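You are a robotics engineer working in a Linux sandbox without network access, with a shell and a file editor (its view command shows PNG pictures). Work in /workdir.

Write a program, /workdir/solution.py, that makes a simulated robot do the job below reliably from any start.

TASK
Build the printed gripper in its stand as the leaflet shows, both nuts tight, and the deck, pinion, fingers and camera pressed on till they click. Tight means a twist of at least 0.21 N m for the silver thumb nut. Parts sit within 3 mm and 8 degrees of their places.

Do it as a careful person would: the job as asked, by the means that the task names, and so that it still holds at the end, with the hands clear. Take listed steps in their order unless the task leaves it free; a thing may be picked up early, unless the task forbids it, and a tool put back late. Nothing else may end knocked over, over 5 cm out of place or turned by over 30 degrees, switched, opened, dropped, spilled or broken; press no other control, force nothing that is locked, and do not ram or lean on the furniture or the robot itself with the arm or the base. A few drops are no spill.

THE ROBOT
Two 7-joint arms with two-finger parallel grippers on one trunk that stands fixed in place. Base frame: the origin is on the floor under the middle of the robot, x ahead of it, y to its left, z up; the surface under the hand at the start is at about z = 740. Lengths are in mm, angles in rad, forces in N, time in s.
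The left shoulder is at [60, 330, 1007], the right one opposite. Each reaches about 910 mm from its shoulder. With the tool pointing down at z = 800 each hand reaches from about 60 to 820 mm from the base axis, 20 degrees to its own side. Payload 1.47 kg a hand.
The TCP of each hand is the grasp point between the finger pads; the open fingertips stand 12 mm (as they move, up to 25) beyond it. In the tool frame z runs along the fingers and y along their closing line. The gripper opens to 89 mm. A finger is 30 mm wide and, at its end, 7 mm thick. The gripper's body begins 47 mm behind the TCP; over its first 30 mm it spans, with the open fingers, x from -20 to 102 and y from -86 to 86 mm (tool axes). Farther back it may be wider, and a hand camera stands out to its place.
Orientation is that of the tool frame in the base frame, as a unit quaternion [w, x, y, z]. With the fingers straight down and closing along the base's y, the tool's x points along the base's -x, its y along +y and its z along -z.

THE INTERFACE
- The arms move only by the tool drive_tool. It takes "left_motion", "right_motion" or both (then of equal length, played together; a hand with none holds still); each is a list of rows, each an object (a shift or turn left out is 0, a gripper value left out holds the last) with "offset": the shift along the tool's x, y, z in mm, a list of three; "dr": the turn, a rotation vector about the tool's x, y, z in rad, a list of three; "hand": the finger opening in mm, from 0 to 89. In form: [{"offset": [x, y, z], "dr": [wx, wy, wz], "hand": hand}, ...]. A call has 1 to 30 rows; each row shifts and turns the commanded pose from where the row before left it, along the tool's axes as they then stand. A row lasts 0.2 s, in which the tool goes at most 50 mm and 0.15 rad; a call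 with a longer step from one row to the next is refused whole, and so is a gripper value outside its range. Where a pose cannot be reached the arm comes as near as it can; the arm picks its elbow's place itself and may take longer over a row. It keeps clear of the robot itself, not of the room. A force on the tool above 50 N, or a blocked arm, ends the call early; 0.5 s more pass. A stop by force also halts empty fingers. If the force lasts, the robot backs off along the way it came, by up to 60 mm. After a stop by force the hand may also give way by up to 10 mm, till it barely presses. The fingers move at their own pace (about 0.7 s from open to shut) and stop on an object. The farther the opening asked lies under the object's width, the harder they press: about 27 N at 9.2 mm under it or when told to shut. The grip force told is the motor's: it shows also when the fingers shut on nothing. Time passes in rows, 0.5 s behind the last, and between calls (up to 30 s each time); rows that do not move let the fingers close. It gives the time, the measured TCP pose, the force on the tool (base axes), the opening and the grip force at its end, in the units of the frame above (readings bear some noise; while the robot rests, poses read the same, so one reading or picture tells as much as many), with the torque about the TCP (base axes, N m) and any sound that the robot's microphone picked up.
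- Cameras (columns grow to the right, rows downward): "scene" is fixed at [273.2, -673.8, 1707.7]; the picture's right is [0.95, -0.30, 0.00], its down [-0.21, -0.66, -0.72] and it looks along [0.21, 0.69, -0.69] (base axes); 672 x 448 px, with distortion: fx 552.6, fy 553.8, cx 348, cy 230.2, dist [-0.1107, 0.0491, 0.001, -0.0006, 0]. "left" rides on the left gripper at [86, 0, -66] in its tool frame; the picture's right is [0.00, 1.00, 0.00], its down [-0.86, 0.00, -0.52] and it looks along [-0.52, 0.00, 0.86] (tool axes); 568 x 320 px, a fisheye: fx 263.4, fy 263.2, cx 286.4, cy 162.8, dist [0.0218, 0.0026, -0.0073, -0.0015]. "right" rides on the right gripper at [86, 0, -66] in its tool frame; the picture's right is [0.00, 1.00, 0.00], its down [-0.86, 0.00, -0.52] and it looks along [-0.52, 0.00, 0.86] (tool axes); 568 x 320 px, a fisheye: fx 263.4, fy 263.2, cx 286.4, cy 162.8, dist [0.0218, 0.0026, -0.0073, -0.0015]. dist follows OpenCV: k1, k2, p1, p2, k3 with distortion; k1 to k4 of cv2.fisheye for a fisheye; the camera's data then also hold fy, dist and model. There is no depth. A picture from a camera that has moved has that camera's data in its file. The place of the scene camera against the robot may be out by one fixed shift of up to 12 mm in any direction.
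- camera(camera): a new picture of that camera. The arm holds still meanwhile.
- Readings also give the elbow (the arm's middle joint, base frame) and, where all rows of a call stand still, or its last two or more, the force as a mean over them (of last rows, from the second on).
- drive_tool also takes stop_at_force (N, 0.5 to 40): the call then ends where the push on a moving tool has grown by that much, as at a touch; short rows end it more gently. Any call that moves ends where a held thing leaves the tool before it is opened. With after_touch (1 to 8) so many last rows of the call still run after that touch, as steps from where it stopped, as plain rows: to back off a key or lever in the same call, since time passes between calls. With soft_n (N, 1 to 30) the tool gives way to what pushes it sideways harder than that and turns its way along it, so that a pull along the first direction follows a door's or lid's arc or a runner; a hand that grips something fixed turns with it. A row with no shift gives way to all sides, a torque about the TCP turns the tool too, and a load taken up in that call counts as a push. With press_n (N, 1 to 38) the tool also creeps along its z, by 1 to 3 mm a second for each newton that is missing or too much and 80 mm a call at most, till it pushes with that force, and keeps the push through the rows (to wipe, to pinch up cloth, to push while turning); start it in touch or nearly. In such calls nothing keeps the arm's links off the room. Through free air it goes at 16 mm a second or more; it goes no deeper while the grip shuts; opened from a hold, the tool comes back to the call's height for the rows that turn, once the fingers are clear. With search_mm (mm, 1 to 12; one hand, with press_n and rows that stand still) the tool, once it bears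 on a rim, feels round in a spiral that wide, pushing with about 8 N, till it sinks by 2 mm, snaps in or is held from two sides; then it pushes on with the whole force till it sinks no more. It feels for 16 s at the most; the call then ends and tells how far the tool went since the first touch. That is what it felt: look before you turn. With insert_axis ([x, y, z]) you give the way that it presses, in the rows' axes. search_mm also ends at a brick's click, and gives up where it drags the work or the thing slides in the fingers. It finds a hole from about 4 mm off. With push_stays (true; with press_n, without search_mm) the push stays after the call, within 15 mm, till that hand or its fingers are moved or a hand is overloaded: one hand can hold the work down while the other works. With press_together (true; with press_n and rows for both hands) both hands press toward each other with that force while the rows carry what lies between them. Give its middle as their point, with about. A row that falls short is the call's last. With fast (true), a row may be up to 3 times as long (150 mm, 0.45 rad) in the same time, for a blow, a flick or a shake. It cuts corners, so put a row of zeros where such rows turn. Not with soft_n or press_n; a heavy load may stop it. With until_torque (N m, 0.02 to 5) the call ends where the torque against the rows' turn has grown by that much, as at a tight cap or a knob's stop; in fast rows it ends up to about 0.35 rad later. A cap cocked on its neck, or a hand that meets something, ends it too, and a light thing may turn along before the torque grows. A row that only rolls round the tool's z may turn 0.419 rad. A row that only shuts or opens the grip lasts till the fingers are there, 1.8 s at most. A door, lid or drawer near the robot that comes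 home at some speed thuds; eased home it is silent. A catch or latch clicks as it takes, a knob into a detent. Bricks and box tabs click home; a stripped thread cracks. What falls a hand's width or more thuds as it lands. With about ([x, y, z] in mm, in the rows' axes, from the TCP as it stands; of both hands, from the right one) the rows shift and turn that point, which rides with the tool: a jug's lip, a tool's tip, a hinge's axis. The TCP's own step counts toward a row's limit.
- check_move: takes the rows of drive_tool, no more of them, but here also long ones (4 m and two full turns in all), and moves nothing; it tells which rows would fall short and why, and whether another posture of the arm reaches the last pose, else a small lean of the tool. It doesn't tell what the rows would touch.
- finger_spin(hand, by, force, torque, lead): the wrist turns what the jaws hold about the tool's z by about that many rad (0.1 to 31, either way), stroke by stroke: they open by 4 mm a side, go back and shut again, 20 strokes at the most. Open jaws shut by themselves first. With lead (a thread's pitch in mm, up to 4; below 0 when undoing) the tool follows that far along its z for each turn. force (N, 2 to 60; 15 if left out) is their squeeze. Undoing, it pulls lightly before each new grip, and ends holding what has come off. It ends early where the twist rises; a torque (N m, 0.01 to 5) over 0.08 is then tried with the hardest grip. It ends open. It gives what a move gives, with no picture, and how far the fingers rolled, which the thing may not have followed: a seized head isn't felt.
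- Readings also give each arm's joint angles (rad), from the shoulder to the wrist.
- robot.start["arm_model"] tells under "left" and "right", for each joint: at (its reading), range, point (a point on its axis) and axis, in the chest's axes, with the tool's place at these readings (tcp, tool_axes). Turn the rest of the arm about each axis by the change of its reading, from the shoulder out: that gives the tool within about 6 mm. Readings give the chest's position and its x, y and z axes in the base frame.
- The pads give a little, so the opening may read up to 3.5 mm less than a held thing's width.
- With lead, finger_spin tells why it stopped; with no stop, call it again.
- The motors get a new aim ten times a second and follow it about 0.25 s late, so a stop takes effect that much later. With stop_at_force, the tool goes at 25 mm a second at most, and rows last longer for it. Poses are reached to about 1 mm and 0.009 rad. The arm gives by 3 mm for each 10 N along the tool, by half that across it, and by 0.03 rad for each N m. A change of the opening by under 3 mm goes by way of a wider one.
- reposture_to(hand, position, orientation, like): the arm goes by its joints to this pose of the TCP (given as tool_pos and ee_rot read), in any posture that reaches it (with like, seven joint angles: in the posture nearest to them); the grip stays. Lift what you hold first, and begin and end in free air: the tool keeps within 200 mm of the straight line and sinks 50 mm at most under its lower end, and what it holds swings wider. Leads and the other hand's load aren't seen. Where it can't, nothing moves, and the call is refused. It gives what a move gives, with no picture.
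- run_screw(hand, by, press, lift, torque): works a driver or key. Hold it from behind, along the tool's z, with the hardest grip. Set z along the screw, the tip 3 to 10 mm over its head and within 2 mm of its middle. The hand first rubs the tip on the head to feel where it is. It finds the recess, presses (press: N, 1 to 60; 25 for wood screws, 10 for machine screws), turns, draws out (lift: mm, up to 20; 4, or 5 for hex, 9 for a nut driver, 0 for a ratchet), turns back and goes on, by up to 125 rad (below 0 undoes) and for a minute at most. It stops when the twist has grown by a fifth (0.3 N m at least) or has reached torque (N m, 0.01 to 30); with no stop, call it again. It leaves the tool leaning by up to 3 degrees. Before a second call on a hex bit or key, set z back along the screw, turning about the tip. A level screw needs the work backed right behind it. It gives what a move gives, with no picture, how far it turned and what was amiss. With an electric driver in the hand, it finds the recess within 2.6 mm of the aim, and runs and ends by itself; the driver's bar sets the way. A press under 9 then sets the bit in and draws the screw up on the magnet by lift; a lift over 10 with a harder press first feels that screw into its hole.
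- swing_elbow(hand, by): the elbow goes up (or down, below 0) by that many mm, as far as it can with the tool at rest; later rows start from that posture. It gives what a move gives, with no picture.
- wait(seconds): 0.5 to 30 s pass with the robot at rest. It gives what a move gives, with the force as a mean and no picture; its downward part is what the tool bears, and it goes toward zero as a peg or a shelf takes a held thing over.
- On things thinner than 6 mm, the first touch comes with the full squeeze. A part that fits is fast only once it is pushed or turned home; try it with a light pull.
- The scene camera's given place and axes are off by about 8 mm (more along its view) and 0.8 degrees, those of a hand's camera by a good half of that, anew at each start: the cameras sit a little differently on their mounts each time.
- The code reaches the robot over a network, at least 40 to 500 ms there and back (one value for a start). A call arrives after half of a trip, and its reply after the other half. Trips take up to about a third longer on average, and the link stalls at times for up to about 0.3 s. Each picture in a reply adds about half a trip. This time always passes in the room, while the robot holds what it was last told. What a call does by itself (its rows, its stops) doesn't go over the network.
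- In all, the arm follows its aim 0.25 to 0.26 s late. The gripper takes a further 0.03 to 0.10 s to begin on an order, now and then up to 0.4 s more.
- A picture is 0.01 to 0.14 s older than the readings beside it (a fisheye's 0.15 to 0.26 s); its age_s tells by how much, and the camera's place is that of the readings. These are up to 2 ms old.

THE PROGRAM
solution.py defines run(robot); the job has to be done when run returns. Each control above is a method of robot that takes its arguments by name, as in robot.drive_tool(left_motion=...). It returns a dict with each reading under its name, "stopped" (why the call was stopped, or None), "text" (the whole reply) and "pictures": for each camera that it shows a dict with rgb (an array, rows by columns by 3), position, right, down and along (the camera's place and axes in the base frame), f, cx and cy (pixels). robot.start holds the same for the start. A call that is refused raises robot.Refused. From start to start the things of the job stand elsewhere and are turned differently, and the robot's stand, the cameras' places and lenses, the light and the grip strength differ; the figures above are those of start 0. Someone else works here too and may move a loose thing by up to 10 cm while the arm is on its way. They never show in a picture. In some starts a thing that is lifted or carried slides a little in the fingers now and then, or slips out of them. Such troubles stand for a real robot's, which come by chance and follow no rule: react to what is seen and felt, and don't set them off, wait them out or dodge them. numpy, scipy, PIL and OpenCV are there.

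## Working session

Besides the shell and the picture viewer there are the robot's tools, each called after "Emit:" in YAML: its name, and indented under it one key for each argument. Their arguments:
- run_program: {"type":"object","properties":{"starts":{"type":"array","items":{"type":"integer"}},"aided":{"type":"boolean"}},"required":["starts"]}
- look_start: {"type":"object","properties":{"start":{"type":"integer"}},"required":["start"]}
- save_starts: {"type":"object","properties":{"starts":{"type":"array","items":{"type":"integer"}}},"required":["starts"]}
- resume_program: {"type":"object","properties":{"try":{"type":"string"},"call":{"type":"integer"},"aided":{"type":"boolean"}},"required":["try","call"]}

Start 0 reads:
time_s: 0.0
left_tool_pos: [414.8, 336.2, 1074.5]
left_ee_rot: [0.0, 0.0, 1.0, 0.0]
left_force: [-0.5, 0.1, 0.2]
left_moment: [-0.01, 0.01, -0.02]
left_grip_width: 88.9
left_finger_force: 0.1
left_joint angles: [-1.042, -0.634, 0.74, 2.119, 0.412, 1.525, 2.714]
left_elbow: [20.3, 189.3, 1267.9]
right_tool_pos: [459.3, -55.2, 1008.7]
right_ee_rot: [0.0, 0.0, 1.0, 0.0]
right_force: [0.7, -0.4, -0.4]
right_moment: [-0.01, -0.01, 0.0]
right_grip_width: 88.8
right_finger_force: 0.1
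right_joint angles: [0.538, 0.026, 0.066, 1.89, -0.002, 1.225, -2.538]
right_elbow: [110.7, -296.2, 1296.9]
chest position: [0.1, -0.1, 1007.1]
chest axes: [[1.0, 0.0004, 0.0], [-0.0004, 1.0, 0.0], [0.0, 0.0, 1.0]]
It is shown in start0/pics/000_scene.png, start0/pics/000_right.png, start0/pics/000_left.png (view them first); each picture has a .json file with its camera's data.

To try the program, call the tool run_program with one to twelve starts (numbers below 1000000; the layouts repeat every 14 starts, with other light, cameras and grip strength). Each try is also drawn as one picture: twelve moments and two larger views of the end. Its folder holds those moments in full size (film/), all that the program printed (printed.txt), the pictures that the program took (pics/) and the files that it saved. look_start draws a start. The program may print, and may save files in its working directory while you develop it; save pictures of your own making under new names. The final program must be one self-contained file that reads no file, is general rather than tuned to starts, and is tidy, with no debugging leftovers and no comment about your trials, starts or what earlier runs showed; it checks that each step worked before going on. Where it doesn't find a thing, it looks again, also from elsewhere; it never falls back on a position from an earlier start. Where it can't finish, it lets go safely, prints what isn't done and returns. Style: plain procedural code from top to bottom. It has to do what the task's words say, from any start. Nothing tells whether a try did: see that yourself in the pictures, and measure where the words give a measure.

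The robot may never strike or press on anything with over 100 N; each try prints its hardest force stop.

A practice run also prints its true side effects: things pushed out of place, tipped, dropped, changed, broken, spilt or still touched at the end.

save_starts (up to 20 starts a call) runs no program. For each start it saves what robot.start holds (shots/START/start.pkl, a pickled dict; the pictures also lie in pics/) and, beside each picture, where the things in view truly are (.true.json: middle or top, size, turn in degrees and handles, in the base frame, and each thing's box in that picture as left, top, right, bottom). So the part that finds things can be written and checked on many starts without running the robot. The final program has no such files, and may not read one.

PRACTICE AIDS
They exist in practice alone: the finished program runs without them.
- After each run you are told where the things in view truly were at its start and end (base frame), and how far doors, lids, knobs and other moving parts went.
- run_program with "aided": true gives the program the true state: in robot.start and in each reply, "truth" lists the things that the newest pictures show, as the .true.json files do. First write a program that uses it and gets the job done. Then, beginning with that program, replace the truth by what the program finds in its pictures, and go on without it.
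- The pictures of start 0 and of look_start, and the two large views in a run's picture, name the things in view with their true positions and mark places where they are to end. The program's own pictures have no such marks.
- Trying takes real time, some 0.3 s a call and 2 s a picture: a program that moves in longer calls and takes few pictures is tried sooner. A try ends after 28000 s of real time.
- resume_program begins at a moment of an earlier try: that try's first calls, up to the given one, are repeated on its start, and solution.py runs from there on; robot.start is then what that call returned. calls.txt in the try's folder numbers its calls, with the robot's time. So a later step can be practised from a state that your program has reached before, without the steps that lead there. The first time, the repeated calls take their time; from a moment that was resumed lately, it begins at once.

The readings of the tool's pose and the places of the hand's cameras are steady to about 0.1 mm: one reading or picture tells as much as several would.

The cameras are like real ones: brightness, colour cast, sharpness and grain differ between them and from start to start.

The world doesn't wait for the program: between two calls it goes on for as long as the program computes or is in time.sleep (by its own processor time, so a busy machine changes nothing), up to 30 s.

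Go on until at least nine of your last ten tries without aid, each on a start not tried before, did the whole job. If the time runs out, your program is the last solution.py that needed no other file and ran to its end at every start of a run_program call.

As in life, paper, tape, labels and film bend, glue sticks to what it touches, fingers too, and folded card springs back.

```bash
cd /workdir; ls -laR . | head -50; for f in start0/pics/*.json; do echo $f; cat $f; echo; done
```

```text
.:
total 16
drwxr-xr-x  4 agent agent 4096 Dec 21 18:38 .
drwxr-xr-x 22 root  root  4096 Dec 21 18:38 ..
drwxr-xr-x  2 agent agent 4096 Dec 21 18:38 pics
drwxr-xr-x  3 agent agent 4096 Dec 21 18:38 start0

./pics:
total 8
drwxr-xr-x 2 agent agent 4096 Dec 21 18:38 .
drwxr-xr-x 4 agent agent 4096 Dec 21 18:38 ..

./start0:
total 12
drwxr-xr-x 3 agent agent 4096 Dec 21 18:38 .
drwxr-xr-x 4 agent agent 4096 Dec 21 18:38 ..
drwxr-xr-x 2 agent agent 4096 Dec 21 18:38 pics

./start0/pics:
total 904
drwxr-xr-x 2 agent agent   4096 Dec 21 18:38 .
drwxr-xr-x 3 agent agent   4096 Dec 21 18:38 ..
-rw-r--r-- 1 agent agent    270 Jan  1  1970 000_left.json
-rw-r--r-- 1 agent agent 248754 Jan  1  1970 000_left.png
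-rw-r--r-- 1 agent agent    270 Jan  1  1970 000_right.json
-rw-r--r-- 1 agent agent 256742 Jan  1  1970 000_right.png
-rw-r--r-- 1 agent agent    274 Jan  1  1970 000_scene.json
-rw-r--r-- 1 agent agent 395582 Jan  1  1970 000_scene.png
start0/pics/000_left.json
{"position": [329.1, 337.2, 1141.3], "right": [-0.0017, 1.0, 0.0006], "down": [0.8564, 0.0011, 0.5162], "along": [0.5162, 0.0013, -0.8564], "f": 263.4, "cx": 286.4, "cy": 162.8, "fy": 263.2, "dist": [0.0218, 0.0026, -0.0073, -0.0015], "model": "fisheye", "age_s": 0.204}
start0/pics/000_right.json
{"position": [373.5, -54.8, 1074.4], "right": [-0.0017, 1.0, 0.0007], "down": [0.8565, 0.0012, 0.5162], "along": [0.5162, 0.0015, -0.8565], "f": 263.4, "cx": 286.4, "cy": 162.8, "fy": 263.2, "dist": [0.0218, 0.0026, -0.0073, -0.0015], "model": "fisheye", "age_s": 0.186}
start0/pics/000_scene.json
{"position": [273.2, -673.8, 1707.7], "right": [0.9548, -0.2974, 0.0], "down": [-0.2057, -0.6602, -0.7224], "along": [0.2148, 0.6897, -0.6915], "f": 552.6, "cx": 348.0, "cy": 230.2, "fy": 553.8, "dist": [-0.1107, 0.0491, 0.001, -0.0006, 0], "model": "radial", "age_s": 0.07}
```

View /workdir/start0/pics/000_scene.png

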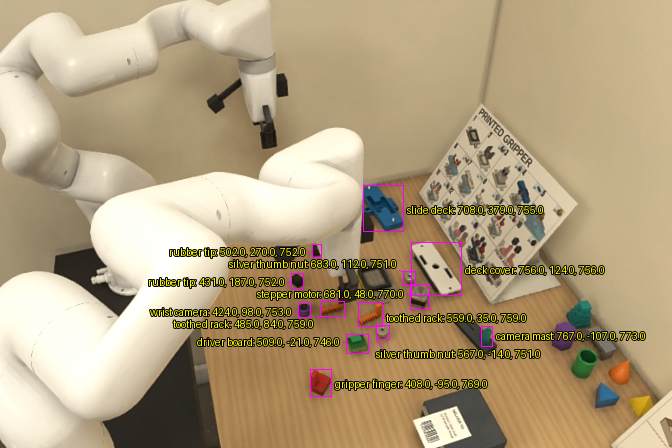

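View /workdir/start0/pics/000_right.png

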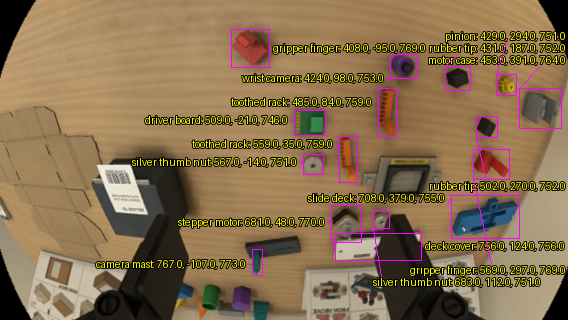

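View /workdir/start0/pics/000_left.png

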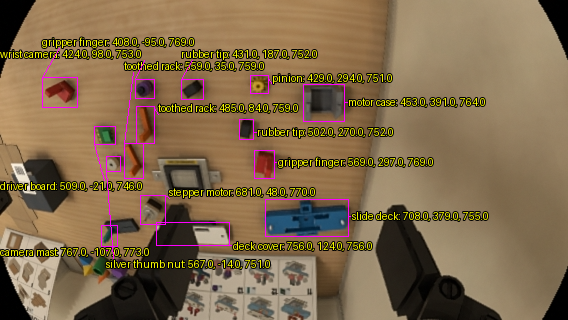

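Emit:
save_starts:
  starts: [0,1,2,3,4,5,6,7,8,9,10,11,12,13]

```text
shots/0: start.pkl, pics/000_scene.true.json, pics/000_right.true.json, pics/000_left.true.json
shots/1: start.pkl, pics/000_scene.true.json, pics/000_right.true.json, pics/000_left.true.json
shots/2: start.pkl, pics/000_scene.true.json, pics/000_right.true.json, pics/000_left.true.json
shots/3: start.pkl, pics/000_scene.true.json, pics/000_right.true.json, pics/000_left.true.json
shots/4: start.pkl, pics/000_scene.true.json, pics/000_right.true.json, pics/000_left.true.json
shots/5: start.pkl, pics/000_scene.true.json, pics/000_right.true.json, pics/000_left.true.json
shots/6: start.pkl, pics/000_scene.true.json, pics/000_right.true.json, pics/000_left.true.json
shots/7: start.pkl, pics/000_scene.true.json, pics/000_right.true.json, pics/000_left.true.json
shots/8: start.pkl, pics/000_scene.true.json, pics/000_right.true.json, pics/000_left.true.json
shots/9: start.pkl, pics/000_scene.true.json, pics/000_right.true.json, pics/000_left.true.json
shots/10: start.pkl, pics/000_scene.true.json, pics/000_right.true.json, pics/000_left.true.json
shots/11: start.pkl, pics/000_scene.true.json, pics/000_right.true.json, pics/000_left.true.json
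shots/12: start.pkl, pics/000_scene.true.json, pics/000_right.true.json, pics/000_left.true.json
shots/13: start.pkl, pics/000_scene.true.json, pics/000_right.true.json, pics/000_left.true.json
```

```bash
cd /workdir; nproc; free -g; python3 -c "import sys, numpy, scipy, cv2, PIL; print(sys.version, numpy.__version__, scipy.__version__, cv2.__version__, PIL.__version__)"; pip list 2>/dev/null | head -50; which gcc g++ cc
```

```text
2
               total        used        free      shared  buff/cache   available
Mem:               3           0           3           0           0           3
Swap:              0           0           0
3.13.15 (main, Aug  5 2026, 12:25:43) [GCC 15.3.0] 2.3.5 1.16.1 4.12.0 12.3.0which: no gcc in (/usr/local/sbin:/usr/local/bin:/usr/sbin:/usr/bin:/sbin:/bin)
which: no g++ in (/usr/local/sbin:/usr/local/bin:/usr/sbin:/usr/bin:/sbin:/bin)
which: no cc in (/usr/local/sbin:/usr/local/bin:/usr/sbin:/usr/bin:/sbin:/bin)
```

```bash
cd /workdir; ls shots/0 shots/0/pics; python3 -c "
import json
for c in ['left']:
    d=json.load(open(f'shots/0/pics/000_{c}.true.json'))
    print(type(d))
    for t in (d if isinstance(d,list) else d.items()): print(t)
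import pickle
s=pickle.load(open('shots/0/start.pkl','rb'))
for k,v in s.items():
    if k=='pictures':
        for c,p in v.items(): print(c,{a:(b if a!='rgb' else b.shape) for a,b in p.items()})
    else: print(k,v)
"
```

```text
shots/0:
pics
start.pkl

shots/0/pics:
000_left.json
000_left.png
000_left.true.json
000_right.json
000_right.png
000_right.true.json
000_scene.json
000_scene.png
000_scene.true.json
<class 'dict'>
('time_s', 0.0)
('things', [{'name': 'motor case', 'centre': [453.0, 391.0, 764.0], 'size': [56.0, 44.0, 48.0], 'yaw': 92.0, 'tilt': 0, 'foot_top_z': [740.0, 787.0], 'box': [303, 84, 344, 121]}, {'name': 'stepper motor', 'centre': [681.0, 48.0, 770.0], 'size': [35.0, 35.0, 60.0], 'yaw': -40.0, 'tilt': 0, 'foot_top_z': [740.0, 800.0], 'box': [140, 195, 165, 224]}, {'name': 'deck cover', 'centre': [756.0, 124.0, 756.0], 'size': [168.0, 54.0, 5.0], 'yaw': -88.0, 'tilt': 0, 'foot_top_z': [754.0, 759.0], 'box': [156, 222, 229, 245]}, {'name': 'camera mast', 'centre': [767.0, -107.0, 773.0], 'size': [12.0, 12.0, 59.0], 'yaw': -78.0, 'tilt': 0, 'foot_top_z': [744.0, 803.0], 'box': [101, 225, 117, 246]}, {'name': 'driver board', 'centre': [509.0, -21.0, 746.0], 'size': [36.0, 13.0, 40.0], 'yaw': -180.0, 'tilt': 90, 'foot_top_z': [740.0, 753.0], 'box': [94, 126, 115, 144]}, {'name': 'toothed rack', 'centre': [559.0, 35.0, 759.0], 'size': [54.0, 13.0, 38.0], 'yaw': 11.0, 'tilt': 0, 'foot_top_z': [740.0, 778.0], 'box': [124, 143, 143, 178]}, {'name': 'rubber tip', 'centre': [431.0, 187.0, 752.0], 'size': [17.0, 23.0, 25.0], 'yaw': 28.0, 'tilt': 0, 'foot_top_z': [740.0, 765.0], 'box': [181, 79, 203, 99]}, {'name': 'toothed rack', 'centre': [485.0, 84.0, 759.0], 'size': [54.0, 13.0, 38.0], 'yaw': 2.0, 'tilt': 0, 'foot_top_z': [740.0, 778.0], 'box': [136, 106, 154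, 143]}, {'name': 'rubber tip', 'centre': [502.0, 270.0, 752.0], 'size': [17.0, 23.0, 25.0], 'yaw': -103.0, 'tilt': 0, 'foot_top_z': [740.0, 765.0], 'box': [239, 119, 253, 139]}, {'name': 'slide deck', 'centre': [708.0, 379.0, 755.0], 'size': [168.0, 91.0, 30.0], 'yaw': -84.0, 'tilt': 0, 'foot_top_z': [740.0, 770.0], 'box': [265, 199, 348, 236]}, {'name': 'pinion', 'centre': [429.0, 294.0, 751.0], 'size': [28.0, 28.0, 21.0], 'yaw': 73.0, 'tilt': 0, 'foot_top_z': [740.0, 761.0], 'box': [250, 75, 268, 93]}, {'name': 'wrist camera', 'centre': [424.0, 98.0, 753.0], 'size': [26.0, 26.0, 26.0], 'yaw': -171.0, 'tilt': 0, 'foot_top_z': [740.0, 766.0], 'box': [135, 79, 154, 98]}, {'name': 'gripper finger', 'centre': [569.0, 297.0, 769.0], 'size': [26.0, 35.0, 58.0], 'yaw': -104.0, 'tilt': 0, 'foot_top_z': [740.0, 798.0], 'box': [254, 150, 274, 178]}, {'name': 'silver thumb nut', 'centre': [567.0, -14.0, 751.0], 'size': [28.0, 27.0, 23.0], 'yaw': 158.0, 'tilt': 0, 'foot_top_z': [740.0, 763.0], 'box': [106, 156, 120, 171]}, {'name': 'gripper finger', 'centre': [408.0, -95.0, 769.0], 'size': [26.0, 35.0, 58.0], 'yaw': -45.0, 'tilt': 0, 'foot_top_z': [740.0, 798.0], 'box': [42, 77, 77, 107]}, {'name': 'silver thumb nut', 'centre': [683.0, 112.0, 751.0], 'size': [28.0, 27.0, 23.0], 'yaw': -18.0, 'tilt': 0, 'foot_top_z': [740.0, 763.0]}])
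stopped None
text time_s: 0.0
left_tool_pos: [414.8, 336.2, 1074.5]
left_ee_rot: [0.0, 0.0, 1.0, 0.0]
left_force: [-0.5, 0.1, 0.2]
left_moment: [-0.01, 0.01, -0.02]
left_grip_width: 88.9
left_finger_force: 0.1
left_joint angles: [-1.042, -0.634, 0.74, 2.119, 0.412, 1.525, 2.714]
left_elbow: [20.3, 189.3, 1267.9]
right_tool_pos: [459.3, -55.2, 1008.7]
right_ee_rot: [0.0, 0.0, 1.0, 0.0]
right_force: [0.7, -0.4, -0.4]
right_moment: [-0.01, -0.01, 0.0]
right_grip_width: 88.8
right_finger_force: 0.1
right_joint angles: [0.538, 0.026, 0.066, 1.89, -0.002, 1.225, -2.538]
right_elbow: [110.7, -296.2, 1296.9]
chest position: [0.1, -0.1, 1007.1]
chest axes: [[1.0, 0.0004, 0.0], [-0.0004, 1.0, 0.0], [0.0, 0.0, 1.0]]
time_s 0.0
left_tool_pos [414.8, 336.2, 1074.5]
left_ee_rot [0.0, 0.0, 1.0, 0.0]
left_force [-0.5, 0.1, 0.2]
left_moment [-0.01, 0.01, -0.02]
left_grip_width 88.9
left_finger_force 0.1
left_joint angles [-1.042, -0.634, 0.74, 2.119, 0.412, 1.525, 2.714]
left_elbow [20.3, 189.3, 1267.9]
right_tool_pos [459.3, -55.2, 1008.7]
right_ee_rot [0.0, 0.0, 1.0, 0.0]
right_force [0.7, -0.4, -0.4]
right_moment [-0.01, -0.01, 0.0]
right_grip_width 88.8
right_finger_force 0.1
right_joint angles [0.538, 0.026, 0.066, 1.89, -0.002, 1.225, -2.538]
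right_elbow [110.7, -296.2, 1296.9]
chest position [0.1, -0.1, 1007.1]
chest axes [[1.0, 0.0004, 0.0], [-0.0004, 1.0, 0.0], [0.0, 0.0, 1.0]]
scene {'position': array([ 273.2, -673.8, 1707.7]), 'right': array([ 0.9548, -0.2974,  0.    ]), 'down': array([-0.2057, -0.6602, -0.7224]), 'along': array([ 0.2148,  0.6897, -0.6915]), 'f': 552.6, 'cx': 348.0, 'cy': 230.2, 'fy': 553.8, 'dist': array([-0.1107,  0.0491,  0.001 , -0.0006,  0.    ]), 'model': 'radial', 'age_s': 0.07, 'rgb': (448, 672, 3)}
right {'position': array([ 373.5,  -54.8, 1074.4]), 'right': array([-1.7e-03,  1.0e+00,  7.0e-04]), 'down': array([0.8565, 0.0012, 0.5162]), 'along': array([ 0.5162,  0.0015, -0.8565]), 'f': 263.4, 'cx': 286.4, 'cy': 162.8, 'fy': 263.2, 'dist': array([ 0.0218,  0.0026, -0.0073, -0.0015]), 'model': 'fisheye', 'age_s': 0.186, 'rgb': (320, 568, 3)}
left {'position': array([ 329.1,  337.2, 1141.3]), 'right': array([-1.7e-03,  1.0e+00,  6.0e-04]), 'down': array([0.8564, 0.0011, 0.5162]), 'along': array([ 0.5162,  0.0013, -0.8564]), 'f': 263.4, 'cx': 286.4, 'cy': 162.8, 'fy': 263.2, 'dist': array([ 0.0218,  0.0026, -0.0073, -0.0015]), 'model': 'fisheye', 'age_s': 0.204, 'rgb': (320, 568, 3)}
arm_model {'left': {'at': [-1.04196, -0.63408, 0.7395, 2.11866, 0.41103, 1.52472, 2.71381], 'range': [[-3.05433, 3.05433], [-2.02458, 2.05949], [-3.05433, 3.05433], [-0.05236, 3.15905], [-3.05433, 3.05433], [-1.65806, 3.10669], [-3.05433, 3.05433]], 'point': [[60.0, 330.0, 0.0], [60.0, 330.0, 0.0], [-27.6, 180.1, 236.1], [18.7, 189.3, 259.0], [345.8, 304.6, 314.2], [345.8, 304.6, 314.2], [414.9, 336.1, 217.2]], 'axis': [[0.0, 0.0, -1.0], [-0.8634, 0.5045, 0.0], [0.2989, 0.5115, -0.8057], [-0.364, 0.8415, 0.3992], [-0.9087, -0.4149, 0.046], [-0.4153, 0.9097, 0.0], [0.0, 0.0, 1.0]], 'slides': [False, False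, False, False, False, False, False], 'tcp': [414.9, 336.1, 67.4], 'tool_axes': [[-1.0, -0.0005, 0.0], [-0.0005, 1.0, 0.0], [0.0, 0.0, -1.0]]}, 'right': {'at': [0.53774, 0.02688, 0.06562, 1.88932, -0.00192, 1.2254, -2.53806], 'range': [[-3.05433, 3.05433], [-2.02458, 2.05949], [-3.05433, 3.05433], [-0.05236, 3.15905], [-3.05433, 3.05433], [-1.65806, 3.10669], [-3.05433, 3.05433]], 'point': [[60.0, -330.0, 0.0], [60.0, -330.0, 0.0], [66.8, -326.0, 292.9], [110.0, -296.2, 291.5], [396.9, -98.4, 248.5], [396.9, -98.4, 248.5], [459.5, -55.2, 151.5]], 'axis': [[0.0, 0.0, 1.0], [-0.5122, 0.8589, 0.0], [0.0231, 0.0138, 0.9996], [-0.5673, 0.8235, 0.0018], [0.7745, 0.5343, -0.3385], [-0.5679, 0.8231, 0.0], [0.0001, 0.0, -1.0]], 'slides': [False, False, False, False, False, False, False], 'tcp': [459.5, -55.2, 1.7], 'tool_axes': [[-1.0, -0.0004, -0.0001], [-0.0004, 1.0, 0.0], [0.0001, 0.0, -1.0]]}}
```

```bash
cd /workdir; mkdir -p tmp; python3 -c "
from PIL import Image
import numpy as np
ims=[Image.open(f'shots/{i}/pics/000_scene.png').crop((200,60,672,448)) for i in range(12)]
W,H=ims[0].size
s=Image.new('RGB',(W*4,H*3))
for i,im in enumerate(ims): s.paste(im,((i%4)*W,(i//4)*H))
s.save('tmp/a.png')
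"
python3 - <<'E'
import json
for i in range(14):
    T={}
    for c in ['left','right','scene']:
        for t in json.load(open(f'/workdir/shots/{i}/pics/000_{c}.true.json'))['things']:
            T[(t['name'],tuple(t['centre']))]=t
    print(i, '; '.join(f"{t['name'].split()[-1]} {t['centre'][0]:.0f},{t['centre'][1]:.0f},{t['centre'][2]:.0f} y{t['yaw']:.0f}"+(f" t{t['tilt']}" if t['tilt'] else '') for k,t in sorted(T.items())))
E
```

```text
0 mast 767,-107,773 y-78; cover 756,124,756 y-88; board 509,-21,746 y-180 t90; finger 408,-95,769 y-45; finger 569,297,769 y-104; case 453,391,764 y92; pinion 429,294,751 y73; tip 431,187,752 y28; tip 502,270,752 y-103; nut 567,-14,751 y158; nut 683,112,751 y-18; deck 708,379,755 y-84; motor 681,48,770 y-40; rack 485,84,759 y2; rack 559,35,759 y11; camera 424,98,753 y-171
1 mast 695,-92,773 y-76; cover 748,122,756 y-96; board 471,-23,746 y-169 t90; finger 447,200,769 y69; finger 516,-228,769 y-154; case 483,301,764 y116; pinion 498,118,751 y91; tip 555,251,752 y106; tip 665,211,752 y54; nut 500,50,751 y121; nut 648,-159,751 y-102; deck 715,336,755 y45; motor 564,354,770 y4; rack 491,408,759 y-46; rack 656,70,759 y137; camera 588,20,753 y-8
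2 mast 662,83,773 y-81; cover 747,134,756 y-91; board 444,200,746 y-33 t90; finger 370,-18,769 y2; finger 832,-85,769 y171; case 400,363,764 y-155; pinion 538,176,751 y17; tip 330,122,752 y-61; tip 436,90,752 y-156; nut 475,138,751 y88; nut 589,75,751 y-130; deck 734,398,755 y-38; motor 700,533,770 y150; rack 551,475,759 y64; rack 593,382,759 y-137; camera 645,-34,753 y-174
3 mast 761,-113,773 y-112; cover 782,93,756 y-90; board 677,-9,746 y172 t90; finger 492,286,769 y176; finger 626,-117,769 y-153; case 478,-11,764 y-84; pinion 438,339,751 y173; tip 526,82,752 y95; tip 698,89,752 y5; nut 468,179,751 y-130; nut 664,-183,751 y-66; deck 733,333,755 y-112; motor 599,-37,770 y-49; rack 396,202,759 y173; rack 503,385,759 y-58; camera 763,-239,753 y-26
4 mast 662,-67,773 y-83; cover 753,86,756 y-93; board 778,-51,746 y2 t90; finger 480,-99,769 y80; finger 574,-61,769 y27; case 480,154,764 y152; pinion 733,342,751 y-23; tip 661,-175,752 y175; tip 730,-149,752 y117; nut 483,18,751 y96; nut 736,210,751 y177; deck 602,321,755 y68; motor 485,417,770 y14; rack 420,244,759 y100; rack 591,23,759 y56; camera 650,52,753 y-137
5 mast 797,-132,773 y-81; cover 789,106,756 y-95; board 621,278,746 y-58 t90; finger 397,164,769 y-179; finger 431,90,769 y-56; case 461,176,764 y109; pinion 587,412,751 y144; tip 693,-131,752 y133; tip 715,-43,752 y55; nut 628,9,751 y-15; nut 721,43,751 y-178; deck 745,355,755 y-78; motor 469,-3,770 y-90; rack 399,356,759 y25; rack 555,41,759 y-160; camera 694,178,753 y-84
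6 mast 680,-163,773 y-70; cover 779,110,756 y-89; board 422,-63,746 y-56 t90; finger 373,2,769 y-148; finger 576,-4,769 y121; case 391,235,764 y-72; pinion 449,134,751 y-59; tip 361,-63,752 y179; tip 526,-14,752 y-88; nut 508,211,751 y98; nut 547,-100,751 y139; deck 758,370,755 y113; motor 644,313,770 y17; rack 539,349,759 y126; rack 714,61,759 y66; camera 494,-118,753 y-5
7 mast 759,-163,773 y-70; cover 784,88,756 y-87; board 520,-178,746 y-119 t90; finger 484,103,769 y-30; finger 693,139,769 y-108; case 598,30,764 y-136; pinion 542,200,751 y127; tip 466,-77,752 y-12; tip 666,65,752 y142; nut 507,-20,751 y130; nut 655,-143,751 y-21; deck 660,319,755 y178; motor 513,297,770 y-52; rack 389,303,759 y-155; rack 402,106,759 y174; camera 612,-65,753 y21
8 mast 712,-78,773 y-115; cover 784,215,756 y-91; board 734,71,746 y40 t90; finger 424,214,769 y176; finger 612,85,769 y75; case 525,357,764 y-149; pinion 658,549,751 y-118; tip 339,109,752 y118; tip 701,240,752 y61; nut 531,-66,751 y-85; nut 615,135,751 y0; deck 753,411,755 y-102; motor 530,289,770 y-9; rack 455,448,759 y12; rack 601,383,759 y-122; camera 706,170,753 y-90
9 mast 756,-121,773 y-76; cover 766,209,756 y-94; board 653,256,746 y123 t90; finger 324,67,769 y-144; finger 781,-221,769 y14; case 562,345,764 y14; pinion 428,197,751 y-146; tip 505,78,752 y93; tip 507,245,752 y6; nut 439,105,751 y-126; nut 518,167,751 y57; deck 726,434,755 y18; motor 396,30,770 y8; rack 432,270,759 y142; rack 501,378,759 y-81; camera 688,156,753 y61
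10 mast 690,-62,773 y-85; cover 750,199,756 y-74; board 624,-60,746 y-74 t90; finger 441,-26,769 y131; finger 773,59,769 y-170; case 541,462,764 y-28; pinion 554,537,751 y78; tip 390,125,752 y83; tip 625,17,752 y-145; nut 562,24,751 y-87; nut 803,-42,751 y-24; deck 748,430,755 y-89; motor 653,350,770 y150; rack 385,202,759 y-32; rack 506,224,759 y173; camera 549,147,753 y-33
11 mast 835,-140,773 y-106; cover 799,101,756 y-106; board 435,10,746 y133 t90; finger 542,18,769 y68; finger 749,-132,769 y59; case 546,181,764 y97; pinion 682,381,751 y-91; tip 555,110,752 y176; tip 601,-26,752 y21; nut 647,-131,751 y113; nut 717,21,751 y162; deck 780,296,755 y83; motor 638,250,770 y158; rack 389,416,759 y178; rack 652,30,759 y24; camera 570,-160,753 y-110
12 mast 719,-101,773 y-103; cover 720,97,756 y-84; board 538,-116,746 y119 t90; finger 474,-203,769 y67; finger 732,-205,769 y179; case 502,310,764 y65; pinion 779,242,751 y-106; tip 408,55,752 y65; tip 473,81,752 y-22; nut 538,230,751 y-10; nut 651,239,751 y-152; deck 755,377,755 y-84; motor 375,402,770 y77; rack 459,190,759 y-11; rack 563,398,759 y-134; camera 534,31,753 y36
13 mast 711,33,773 y-119; cover 824,70,756 y-80; board 737,-73,746 y-127 t90; finger 432,316,769 y104; finger 605,86,769 y27; case 599,379,764 y57; pinion 521,306,751 y85; tip 483,204,752 y-49; tip 617,300,752 y-137; nut 556,217,751 y-94; nut 636,29,751 y-20; deck 814,404,755 y-100; motor 547,156,770 y-28; rack 613,469,759 y104; rack 670,454,759 y-162; camera 798,-147,753 y-76
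```

View /workdir/tmp/a.png

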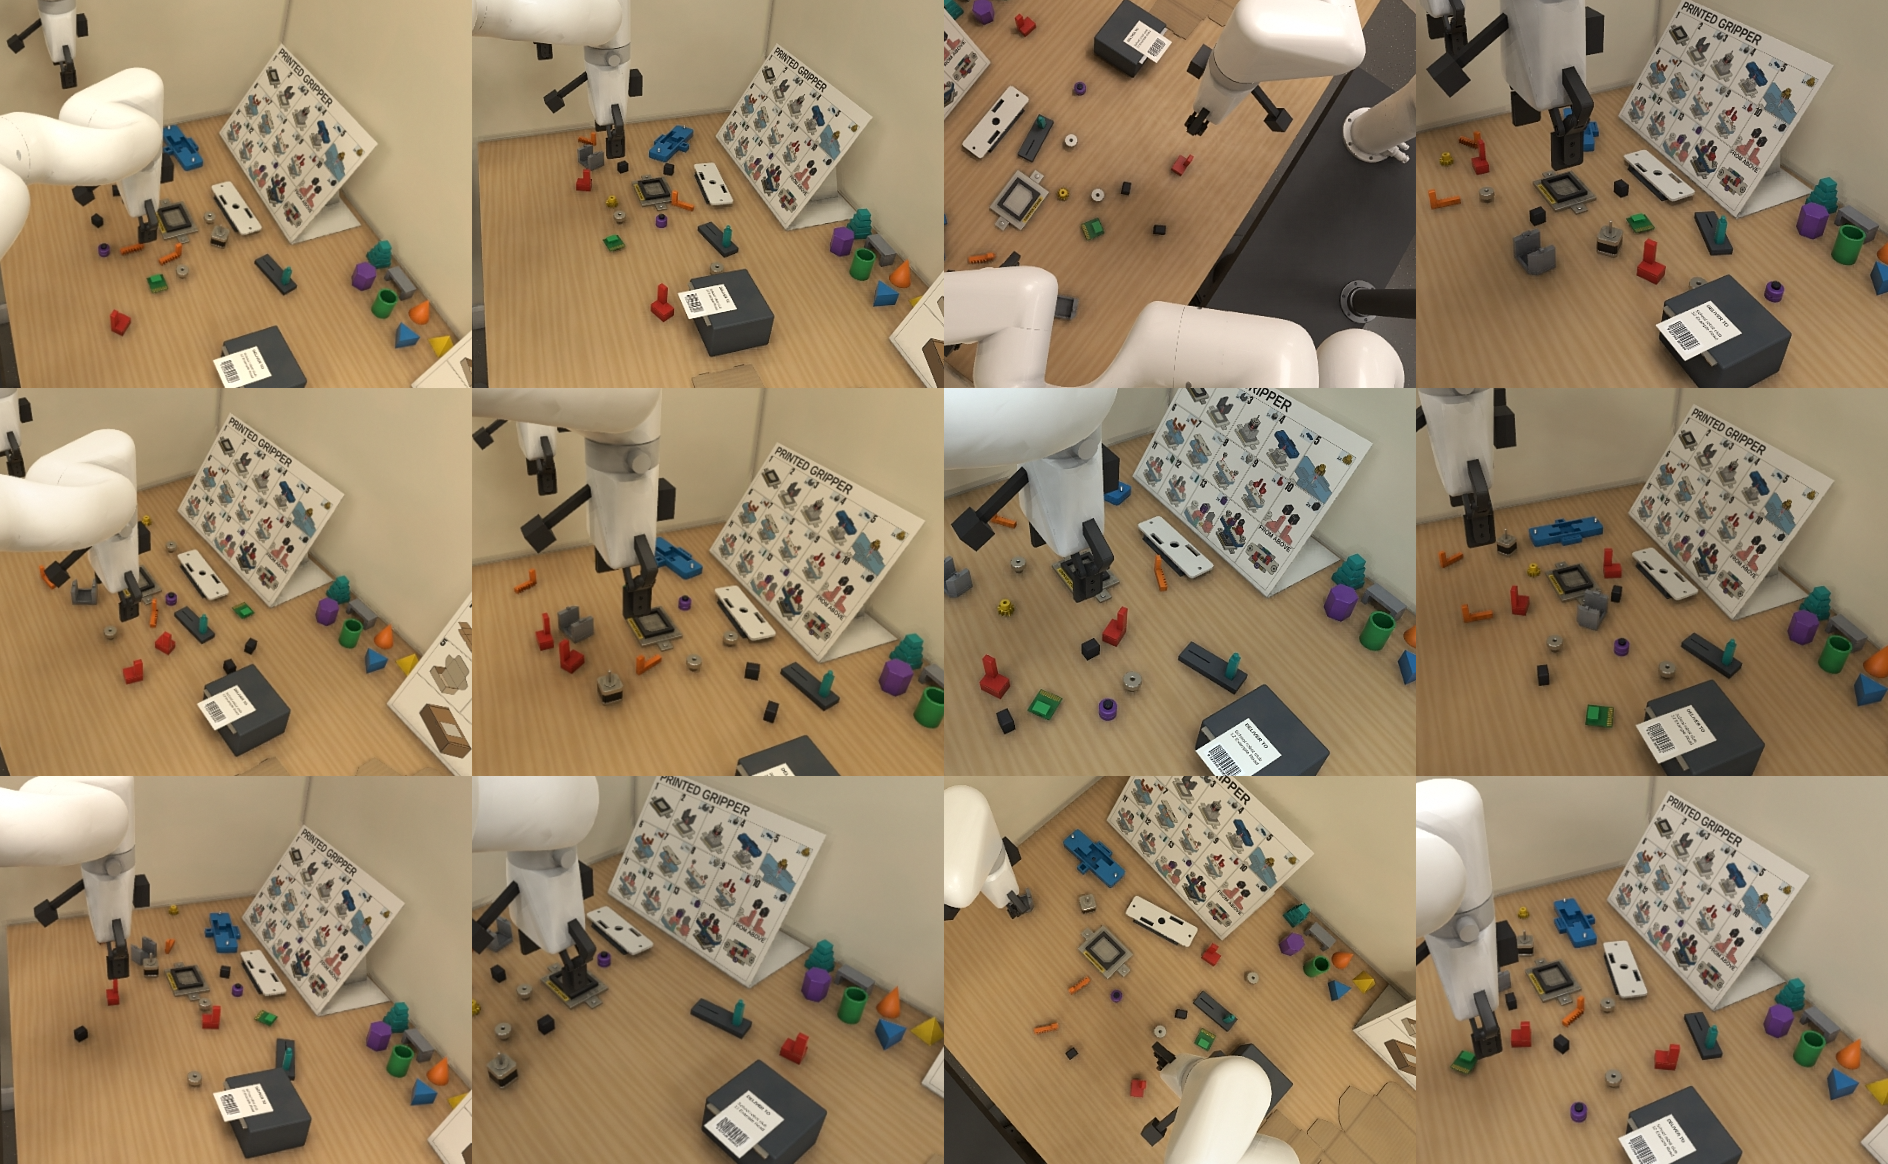

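```bash
cd /workdir; mkdir -p dev; cat > dev/geo.py <<'E'
import numpy as np, cv2, json
from scipy.spatial.transform import Rotation as Rot
def loadpic(path):
    p=json.load(open(path[:-4]+'.json')) if path.endswith('.png') else None
    p={k:(np.array(v,float) if isinstance(v,list) else v) for k,v in p.items()}
    p['rgb']=cv2.imread(path)[:,:,::-1].copy()
    return p
def camR(p):
    R=np.array([p['right'],p['down'],p['along']],float).T
    u,s,vt=np.linalg.svd(R); return u@vt
def project(p,X):
    X=np.asarray(X,float); c=(X-p['position'])@camR(p); d=p['dist']
    if p['model']=='fisheye':
        r=np.hypot(c[...,0],c[...,1])+1e-9; t=np.arctan2(r,c[...,2]); t2=t*t
        k=t*(1+t2*(d[0]+t2*(d[1]+t2*(d[2]+t2*d[3]))))/r
        x,y=c[...,0]*k,c[...,1]*k
    else:
        a,b=c[...,0]/c[...,2],c[...,1]/c[...,2]; r2=a*a+b*b
        k=1+r2*(d[0]+r2*(d[1]+r2*d[4]))
        x=a*k+2*d[2]*a*b+d[3]*(r2+2*a*a); y=b*k+d[2]*(r2+2*b*b)+2*d[3]*a*b
    return np.stack([x*p['f']+p['cx'],y*p['fy']+p['cy']],-1)
def rays(p,uv):
    uv=np.asarray(uv,float); x=(uv[...,0]-p['cx'])/p['f']; y=(uv[...,1]-p['cy'])/p['fy']; d=p['dist']
    if p['model']=='fisheye':
        r=np.hypot(x,y)+1e-9; t=r.copy()
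        for _ in range(8):
            t2=t*t; t=r/(1+t2*(d[0]+t2*(d[1]+t2*(d[2]+t2*d[3]))))
        c=np.stack([x/r*np.sin(t),y/r*np.sin(t),np.cos(t)],-1)
    else:
        K=np.array([[p['f'],0,p['cx']],[0,p['fy'],p['cy']],[0,0,1]])
        n=cv2.undistortPoints(uv.reshape(-1,1,2),K,np.array(d)).reshape(uv.shape)
        c=np.concatenate([n,np.ones(n.shape[:-1]+(1,))],-1); c/=np.linalg.norm(c,axis=-1,keepdims=True)
    return c@camR(p).T
def onz(p,uv,z):
    r=rays(p,uv); return p['position']+r*((z-p['position'][2])/r[...,2])[...,None]
def triang(ps,uvs):
    A=np.zeros((3,3)); b=np.zeros(3)
    for p,uv in zip(ps,uvs):
        r=rays(p,uv); M=np.eye(3)-np.outer(r,r); A+=M; b+=M@p['position']
    return np.linalg.solve(A,b)
E
cd dev; python3 -c "
from geo import *
p=loadpic('../start0/pics/000_scene.png')
a=onz(p,[419,203],742);b=onz(p,[496,302],742);print(a,b)
for uv,y in [((482,103),a[1]),((577,204),b[1])]:
    r=rays(p,uv); print(p['position']+r*(y-p['position'][1])/r[1])
import pickle
for i in range(14):
    s=pickle.load(open(f'../shots/{i}/start.pkl','rb'))
    print(i,s['left_tool_pos'],s['left_ee_rot'],s['right_tool_pos'],s['right_ee_rot'],s['chest position'],s['pictures']['scene']['position'], s['pictures']['left']['f'], s['pictures']['left']['rgb'].shape)
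"
```

```text
[785.42322384 333.10998671 742.        ] [821.35892961 -31.37043749 742.        ]
[ 923.21195701  333.10998671 1023.60860631]
[ 950.34371898  -31.37043749 1000.01519529]
0 [414.8, 336.2, 1074.5] [0.0, 0.0, 1.0, 0.0] [459.3, -55.2, 1008.7] [0.0, 0.0, 1.0, 0.0] [0.1, -0.1, 1007.1] [ 273.2 -673.8 1707.7] 263.4 (320, 568, 3)
1 [381.0, 262.9, 1086.8] [0.0, 0.0, 1.0, 0.0] [458.0, -64.9, 1029.4] [0.0, 0.0, 1.0, -0.001] [-0.0, 0.1, 1006.9] [ 285.2 -891.5 1531.3] 263.4 (320, 568, 3)
2 [492.5, 410.0, 1018.0] [0.0, 0.0, 1.0, 0.0] [389.8, -38.8, 1060.8] [0.0, 0.0, 1.0, 0.0] [0.2, 0.0, 1006.9] [ 375.9  306.2 1848.3] 263.4 (320, 568, 3)
3 [428.1, 175.7, 1054.2] [0.0, 0.0, 1.0, 0.0] [431.1, -168.3, 1064.5] [0.001, 0.0, 1.0, 0.0] [-0.1, -0.1, 1007.1] [ 230.  -618.5 1344.8] 263.4 (320, 568, 3)
4 [386.9, 254.1, 1079.8] [0.0, 0.0, 1.0, 0.0] [445.0, -126.9, 1017.1] [0.0, 0.0, 1.0, 0.0] [-0.3, -0.1, 1006.8] [ 203.6 -728.8 1648.1] 263.4 (320, 568, 3)
5 [435.4, 267.4, 1026.3] [0.001, -0.001, 1.0, 0.0] [452.3, -97.5, 1030.3] [0.0, 0.0, 1.0, 0.0] [-0.2, 0.1, 1007.0] [ 285.2 -566.5 1357.5] 263.4 (320, 568, 3)
6 [460.5, 270.2, 992.2] [0.0, 0.0, 1.0, 0.0] [455.1, -83.4, 1030.1] [0.0, -0.001, 1.0, 0.0] [-0.1, 0.1, 1007.0] [ 269.  -478.1 1430.6] 263.4 (320, 568, 3)
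7 [462.3, 256.7, 997.2] [0.0, -0.001, 1.0, 0.0] [382.5, -84.1, 1069.7] [0.0, 0.0, 1.0, 0.0] [0.0, 0.0, 1006.8] [ 300.9 -580.8 1340.6] 263.4 (320, 568, 3)
8 [398.3, 355.8, 1083.0] [0.001, 0.0, 1.0, -0.001] [387.6, -55.9, 1062.7] [0.0, 0.0, 1.0, 0.0] [0.0, -0.0, 1007.1] [ 288.6 -739.9 1548.5] 263.4 (320, 568, 3)
9 [390.4, 248.7, 1057.1] [0.0, 0.0, 1.0, 0.0] [460.9, -42.1, 984.4] [0.0, 0.0, 1.0, 0.0] [0.1, 0.2, 1007.0] [ 202.6 -504.5 1410.4] 263.4 (320, 568, 3)
10 [490.7, 412.1, 991.6] [0.0, 0.0, 1.0, 0.0] [490.9, -54.5, 987.3] [0.0, 0.0, 1.0, 0.001] [0.2, 0.2, 1006.8] [ 395.9   82.4 1739.7] 263.4 (320, 568, 3)
11 [401.9, 230.0, 1038.4] [0.0, 0.0, 1.0, 0.0] [444.4, -128.9, 990.8] [0.0, 0.0, 1.0, 0.0] [0.1, -0.0, 1007.1] [ 383.5 -529.  1404.2] 263.4 (320, 568, 3)
12 [393.2, 244.3, 1067.7] [0.0, 0.0, 1.0, 0.0] [457.1, -70.4, 983.5] [0.0, 0.0, 1.0, 0.0] [-0.0, -0.2, 1007.0] [  138.2 -1106.5  1850.2] 263.4 (320, 568, 3)
13 [359.2, 394.9, 1088.1] [0.0, 0.0, 1.0, 0.0] [390.4, -28.1, 1070.7] [0.0, 0.0, 1.0, 0.0] [0.1, 0.1, 1007.0] [ 421.3 -479.9 1511.2] 263.4 (320, 568, 3)
```

```bash
cd /workdir; cat > dev/xlib.py <<'E'
import numpy as np, cv2, time, pickle
from scipy.spatial.transform import Rotation as Rot
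S={}
def upd(r):
    S['r']=r; return r
def pose(h):
    r=S['r']; q=r[h+'_ee_rot']
    return np.array(r[h+'_tool_pos'],float), Rot.from_quat([q[1],q[2],q[3],q[0]]).as_matrix()
DOWN=np.diag([-1.,1,-1])
def Rz(a): return Rot.from_euler('z',a,degrees=True).as_matrix()
def Ry(a): return Rot.from_euler('y',a,degrees=True).as_matrix()
def Rx(a): return Rot.from_euler('x',a,degrees=True).as_matrix()
def rows_to(p0,R0,p1,R1,step=45,turn=0.14,grip=None):
    rv=Rot.from_matrix(R0.T@R1).as_rotvec()
    n=int(max(1,np.ceil(np.linalg.norm(p1-p0)/step),np.ceil(np.linalg.norm(rv)/turn)))
    rows=[];R=R0;d=Rot.from_rotvec(rv/n).as_matrix()
    for i in range(n):
        row={'offset':[float(v) for v in R.T@(p1-p0)/n],'dr':[float(v) for v in rv/n]}
        if grip is not None: row['hand']=grip
        rows.append(row); R=R@d
    return rows
def move(h,p=None,R=None,grip=None,step=45,**kw):
    p0,R0=pose(h)
    p=p0 if p is None else np.array(p,float); R=R0 if R is None else R
    rows=rows_to(p0,R0,p,R,step=step,grip=grip)
    for i in range(0,len(rows),30):
        r=upd(S['robot'].drive_tool(**{h+'_motion':rows[i:i+30]},**kw))
        if r['stopped']: print('STOP',r['stopped']); break
    p1,R1=pose(h)
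    print(h,'t',r['time_s'],'at',p1,'err',np.round(p1-p,1),np.round(np.degrees(Rot.from_matrix(R1@R.T).as_rotvec()),2),'F',r[h+'_force'],'w',r[h+'_grip_width'],'q',np.round(r[h+'_joint angles'],2))
    return r
def snap(h):
    r=S['robot'].camera(camera=h); return r['pictures'][h]
CAM=np.array([86.,0,-66]); ALONG=np.array([-0.5162,0,0.8565])
def look(h,target,dist,R,**kw):
    c=np.array(target,float)-dist*(R@ALONG)
    move(h,c-R@CAM,R,**kw)
    return snap(h)
E
cat > dev/e1.py <<'E'
def run(robot):
    S['robot']=robot; upd(robot.start)
    r=move('right',[400,-330,1050],DOWN)
    print(r['text'], r.keys(), r.get('pictures',{}).keys())
    a=np.array([785.4,333,742]);b=np.array([821.4,-31,742]);c=np.array([920,340,1015.])
    u=(b-a)/np.linalg.norm(b-a); v=c-a; v-=u*(v@u); L=np.linalg.norm(v); v/=L
    R=Rz(5.6)@Ry(-32)@DOWN
    look('left',a+u*183+v*150,330,R)
    r=robot.camera(camera='left'); print(r['text'],r.keys())
    for j,hv in enumerate([235,150,70]):
        for hu in ([45,115,183,252,320] if j%2==0 else [320,252,183,115,45]):
            look('left',a+u*hu+v*(hv-15),150,R)
E
cat dev/xlib.py dev/e1.py > solution.py
```

```text
(no output)
```

Emit:
run_program:
  starts: [0]
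  aided: true

```text
start 0: the program ran to its end; ended at 24 s after 34 calls; force stops 0; side effects: none; picture: runs/002_start0/film.png
truly, at the start (base frame, mm): motor case middle [453.0, 391.0, 764.0], turned 92.0 degrees; stepper motor middle [681.0, 48.0, 770.0], turned -40.0 degrees; deck cover middle [756.0, 124.0, 756.0], turned -88.0 degrees; camera mast middle [767.0, -107.0, 773.0], turned -78.0 degrees; driver board middle [509.0, -21.0, 746.0], turned -180.0 degrees; toothed rack middle [559.0, 35.0, 759.0], turned 11.0 degrees; rubber tip middle [431.0, 187.0, 752.0], turned 28.0 degrees; toothed rack middle [485.0, 84.0, 759.0], turned 2.0 degrees; rubber tip middle [502.0, 270.0, 752.0], turned -103.0 degrees; slide deck middle [708.0, 379.0, 755.0], turned -84.0 degrees; pinion middle [429.0, 294.0, 751.0], turned 73.0 degrees; wrist camera middle [424.0, 98.0, 753.0], turned -171.0 degrees; gripper finger middle [569.0, 297.0, 769.0], turned -104.0 degrees; silver thumb nut middle [567.0, -14.0, 751.0], turned 158.0 degrees; gripper finger middle [408.0, -95.0, 769.0], turned -45.0 degrees; silver thumb nut middle [683.0, 112.0, 751.0], turned -18.0 degrees
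truly, at the end (base frame, mm): motor case middle [453.0, 391.0, 764.0], turned 92.0 degrees; stepper motor middle [681.0, 48.0, 770.0], turned -40.0 degrees; deck cover middle [756.0, 124.0, 756.0], turned -88.0 degrees; camera mast middle [767.0, -107.0, 773.0], turned -78.0 degrees; driver board middle [509.0, -21.0, 746.0], turned -180.0 degrees; toothed rack middle [559.0, 35.0, 759.0], turned 11.0 degrees; rubber tip middle [431.0, 187.0, 752.0], turned 28.0 degrees; toothed rack middle [485.0, 84.0, 759.0], turned 2.0 degrees; rubber tip middle [502.0, 270.0, 752.0], turned -103.0 degrees; slide deck middle [708.0, 379.0, 755.0], turned -84.0 degrees; pinion middle [429.0, 294.0, 751.0], turned 73.0 degrees; wrist camera middle [424.0, 98.0, 753.0], turned -171.0 degrees; gripper finger middle [569.0, 297.0, 769.0], turned -104.0 degrees; silver thumb nut middle [567.0, -14.0, 751.0], turned 158.0 degrees; gripper finger middle [408.0, -95.0, 769.0], turned -45.0 degrees; silver thumb nut middle [683.0, 112.0, 751.0], turned -18.0 degrees
 axes', 'truth', 'pictures']) dict_keys([])
left t 4.2 at [ 684.   139.2 1016.3] err [ 0.  -0.   0.7] [-0.17  0.16 -0.04] F [0.4, 0.2, -0.8] w 88.9 q [-1.7  -0.84  1.68  1.72  0.9   0.84  3.05]
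taken dict_keys(['stopped', 'text', 'taken', 'truth', 'pictures'])
left t 6.9 at [861.8 294.1 998. ] err [ 0.9 -1.2  1.2] [-0.12 -0.2  -0.15] F [-0.1, -0.5, -0.1] w 88.9 q [-2.64 -1.11  2.01  0.84  1.04  1.03  2.97]
left t 8.3 at [866.5 240.4 997.1] err [-1.3 14.8  0.3] [0.5  0.05 0.15] F [0.6, 0.1, -0.3] w 88.9 q [-2.63 -1.34  1.48  0.65  1.53  1.25  3.07]
left t 10.0 at [865.4 238.6 995.4] err [-9.1 80.7 -1.4] [ 0.28 -0.29 -0.28] F [-0.1, 0.0, 0.4] w 88.9 q [-2.6  -1.34  1.48  0.7   1.54  1.24  3.05]
left t 10.9 at [865.2 233.1 995.6] err [-16.1 143.8  -1.2] [ 0.36 -0.31 -0.13] F [0.5, 0.2, -0.3] w 88.9 q [-2.6  -1.34  1.48  0.69  1.53  1.24  3.06]
left t 11.8 at [864.4 227.6 995.3] err [-23.6 206.   -1.5] [ 0.25 -0.43 -0.17] F [0.1, -0.4, 0.0] w 88.9 q [-2.59 -1.34  1.48  0.69  1.53  1.24  3.07]
left t 12.8 at [862.2 218.2 992. ] err [ 11.6 200.3  71.4] [ 0.18 -0.8  -0.67] F [-0.1, 0.1, -0.7] w 88.9 q [-2.55 -1.35  1.48  0.74  1.54  1.22  3.05]
left t 13.7 at [860.7 210.  986.1] err [ 16.8 124.4  65.5] [ 0.18 -0.8  -0.67] F [-0.1, -0.4, -0.1] w 88.9 q [-2.52 -1.36  1.48  0.76  1.53  1.22  3.06]
left t 14.8 at [842.  165.  935.5] err [ 4.9 10.8 14.9] [-0.27 -0.31 -0.44] F [0.6, -0.9, 0.1] w 88.9 q [-2.35 -1.43  1.5   0.95  1.55  1.15  3.05]
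left t 15.9 at [829.7 222.  920.7] err [-0.7  0.1  0.1] [-0.14  0.28 -0.15] F [-0.5, -0.2, -0.1] w 88.9 q [-2.31 -1.42  1.54  1.15  1.58  1.12  2.89]
left t 18.0 at [823.2 291.3 920.5] err [-0.3 -0.3 -0.1] [ 0.33 -0.06  0.34] F [-0.4, -0.1, -0.2] w 88.9 q [-2.33 -1.42  1.53  1.26  1.64  1.13  2.74]
left t 19.1 at [787.4 288.4 850.1] err [-0.9  0.3  1.2] [ 0.22 -0.07  0.3 ] F [-0.7, 0.0, 0.4] w 88.9 q [-2.19 -1.47  1.63  1.5   1.73  1.02  2.62]
left t 20.1 at [794.9 218.7 848.5] err [-0.3  0.3 -0.4] [-0.14  0.17 -0.15] F [-0.2, -0.8, -0.5] w 88.9 q [-2.14 -1.51  1.6   1.4   1.69  1.02  2.78]
left t 21.2 at [802.9 151.4 848.7] err [ 1.   0.6 -0.2] [0.17 0.04 0.05] F [0.7, -0.2, 0.4] w 88.9 q [-2.13 -1.53  1.59  1.26  1.62  1.01  2.96]
left t 22.5 at [805.3 112.4 849. ] err [-3.4 30.3  0.1] [ 0.09  0.03 -0.09] F [0.0, -1.0, -0.7] w 88.9 q [-2.14 -1.54  1.58  1.16  1.58  1.02  3.07]
left t 23.4 at [805.  111.5 849. ] err [-10.4  97.1   0.1] [ 0.09  0.03 -0.09] F [0.2, -0.3, 0.4] w 88.9 q [-2.13 -1.54  1.58  1.16  1.58  1.02  3.07]
```

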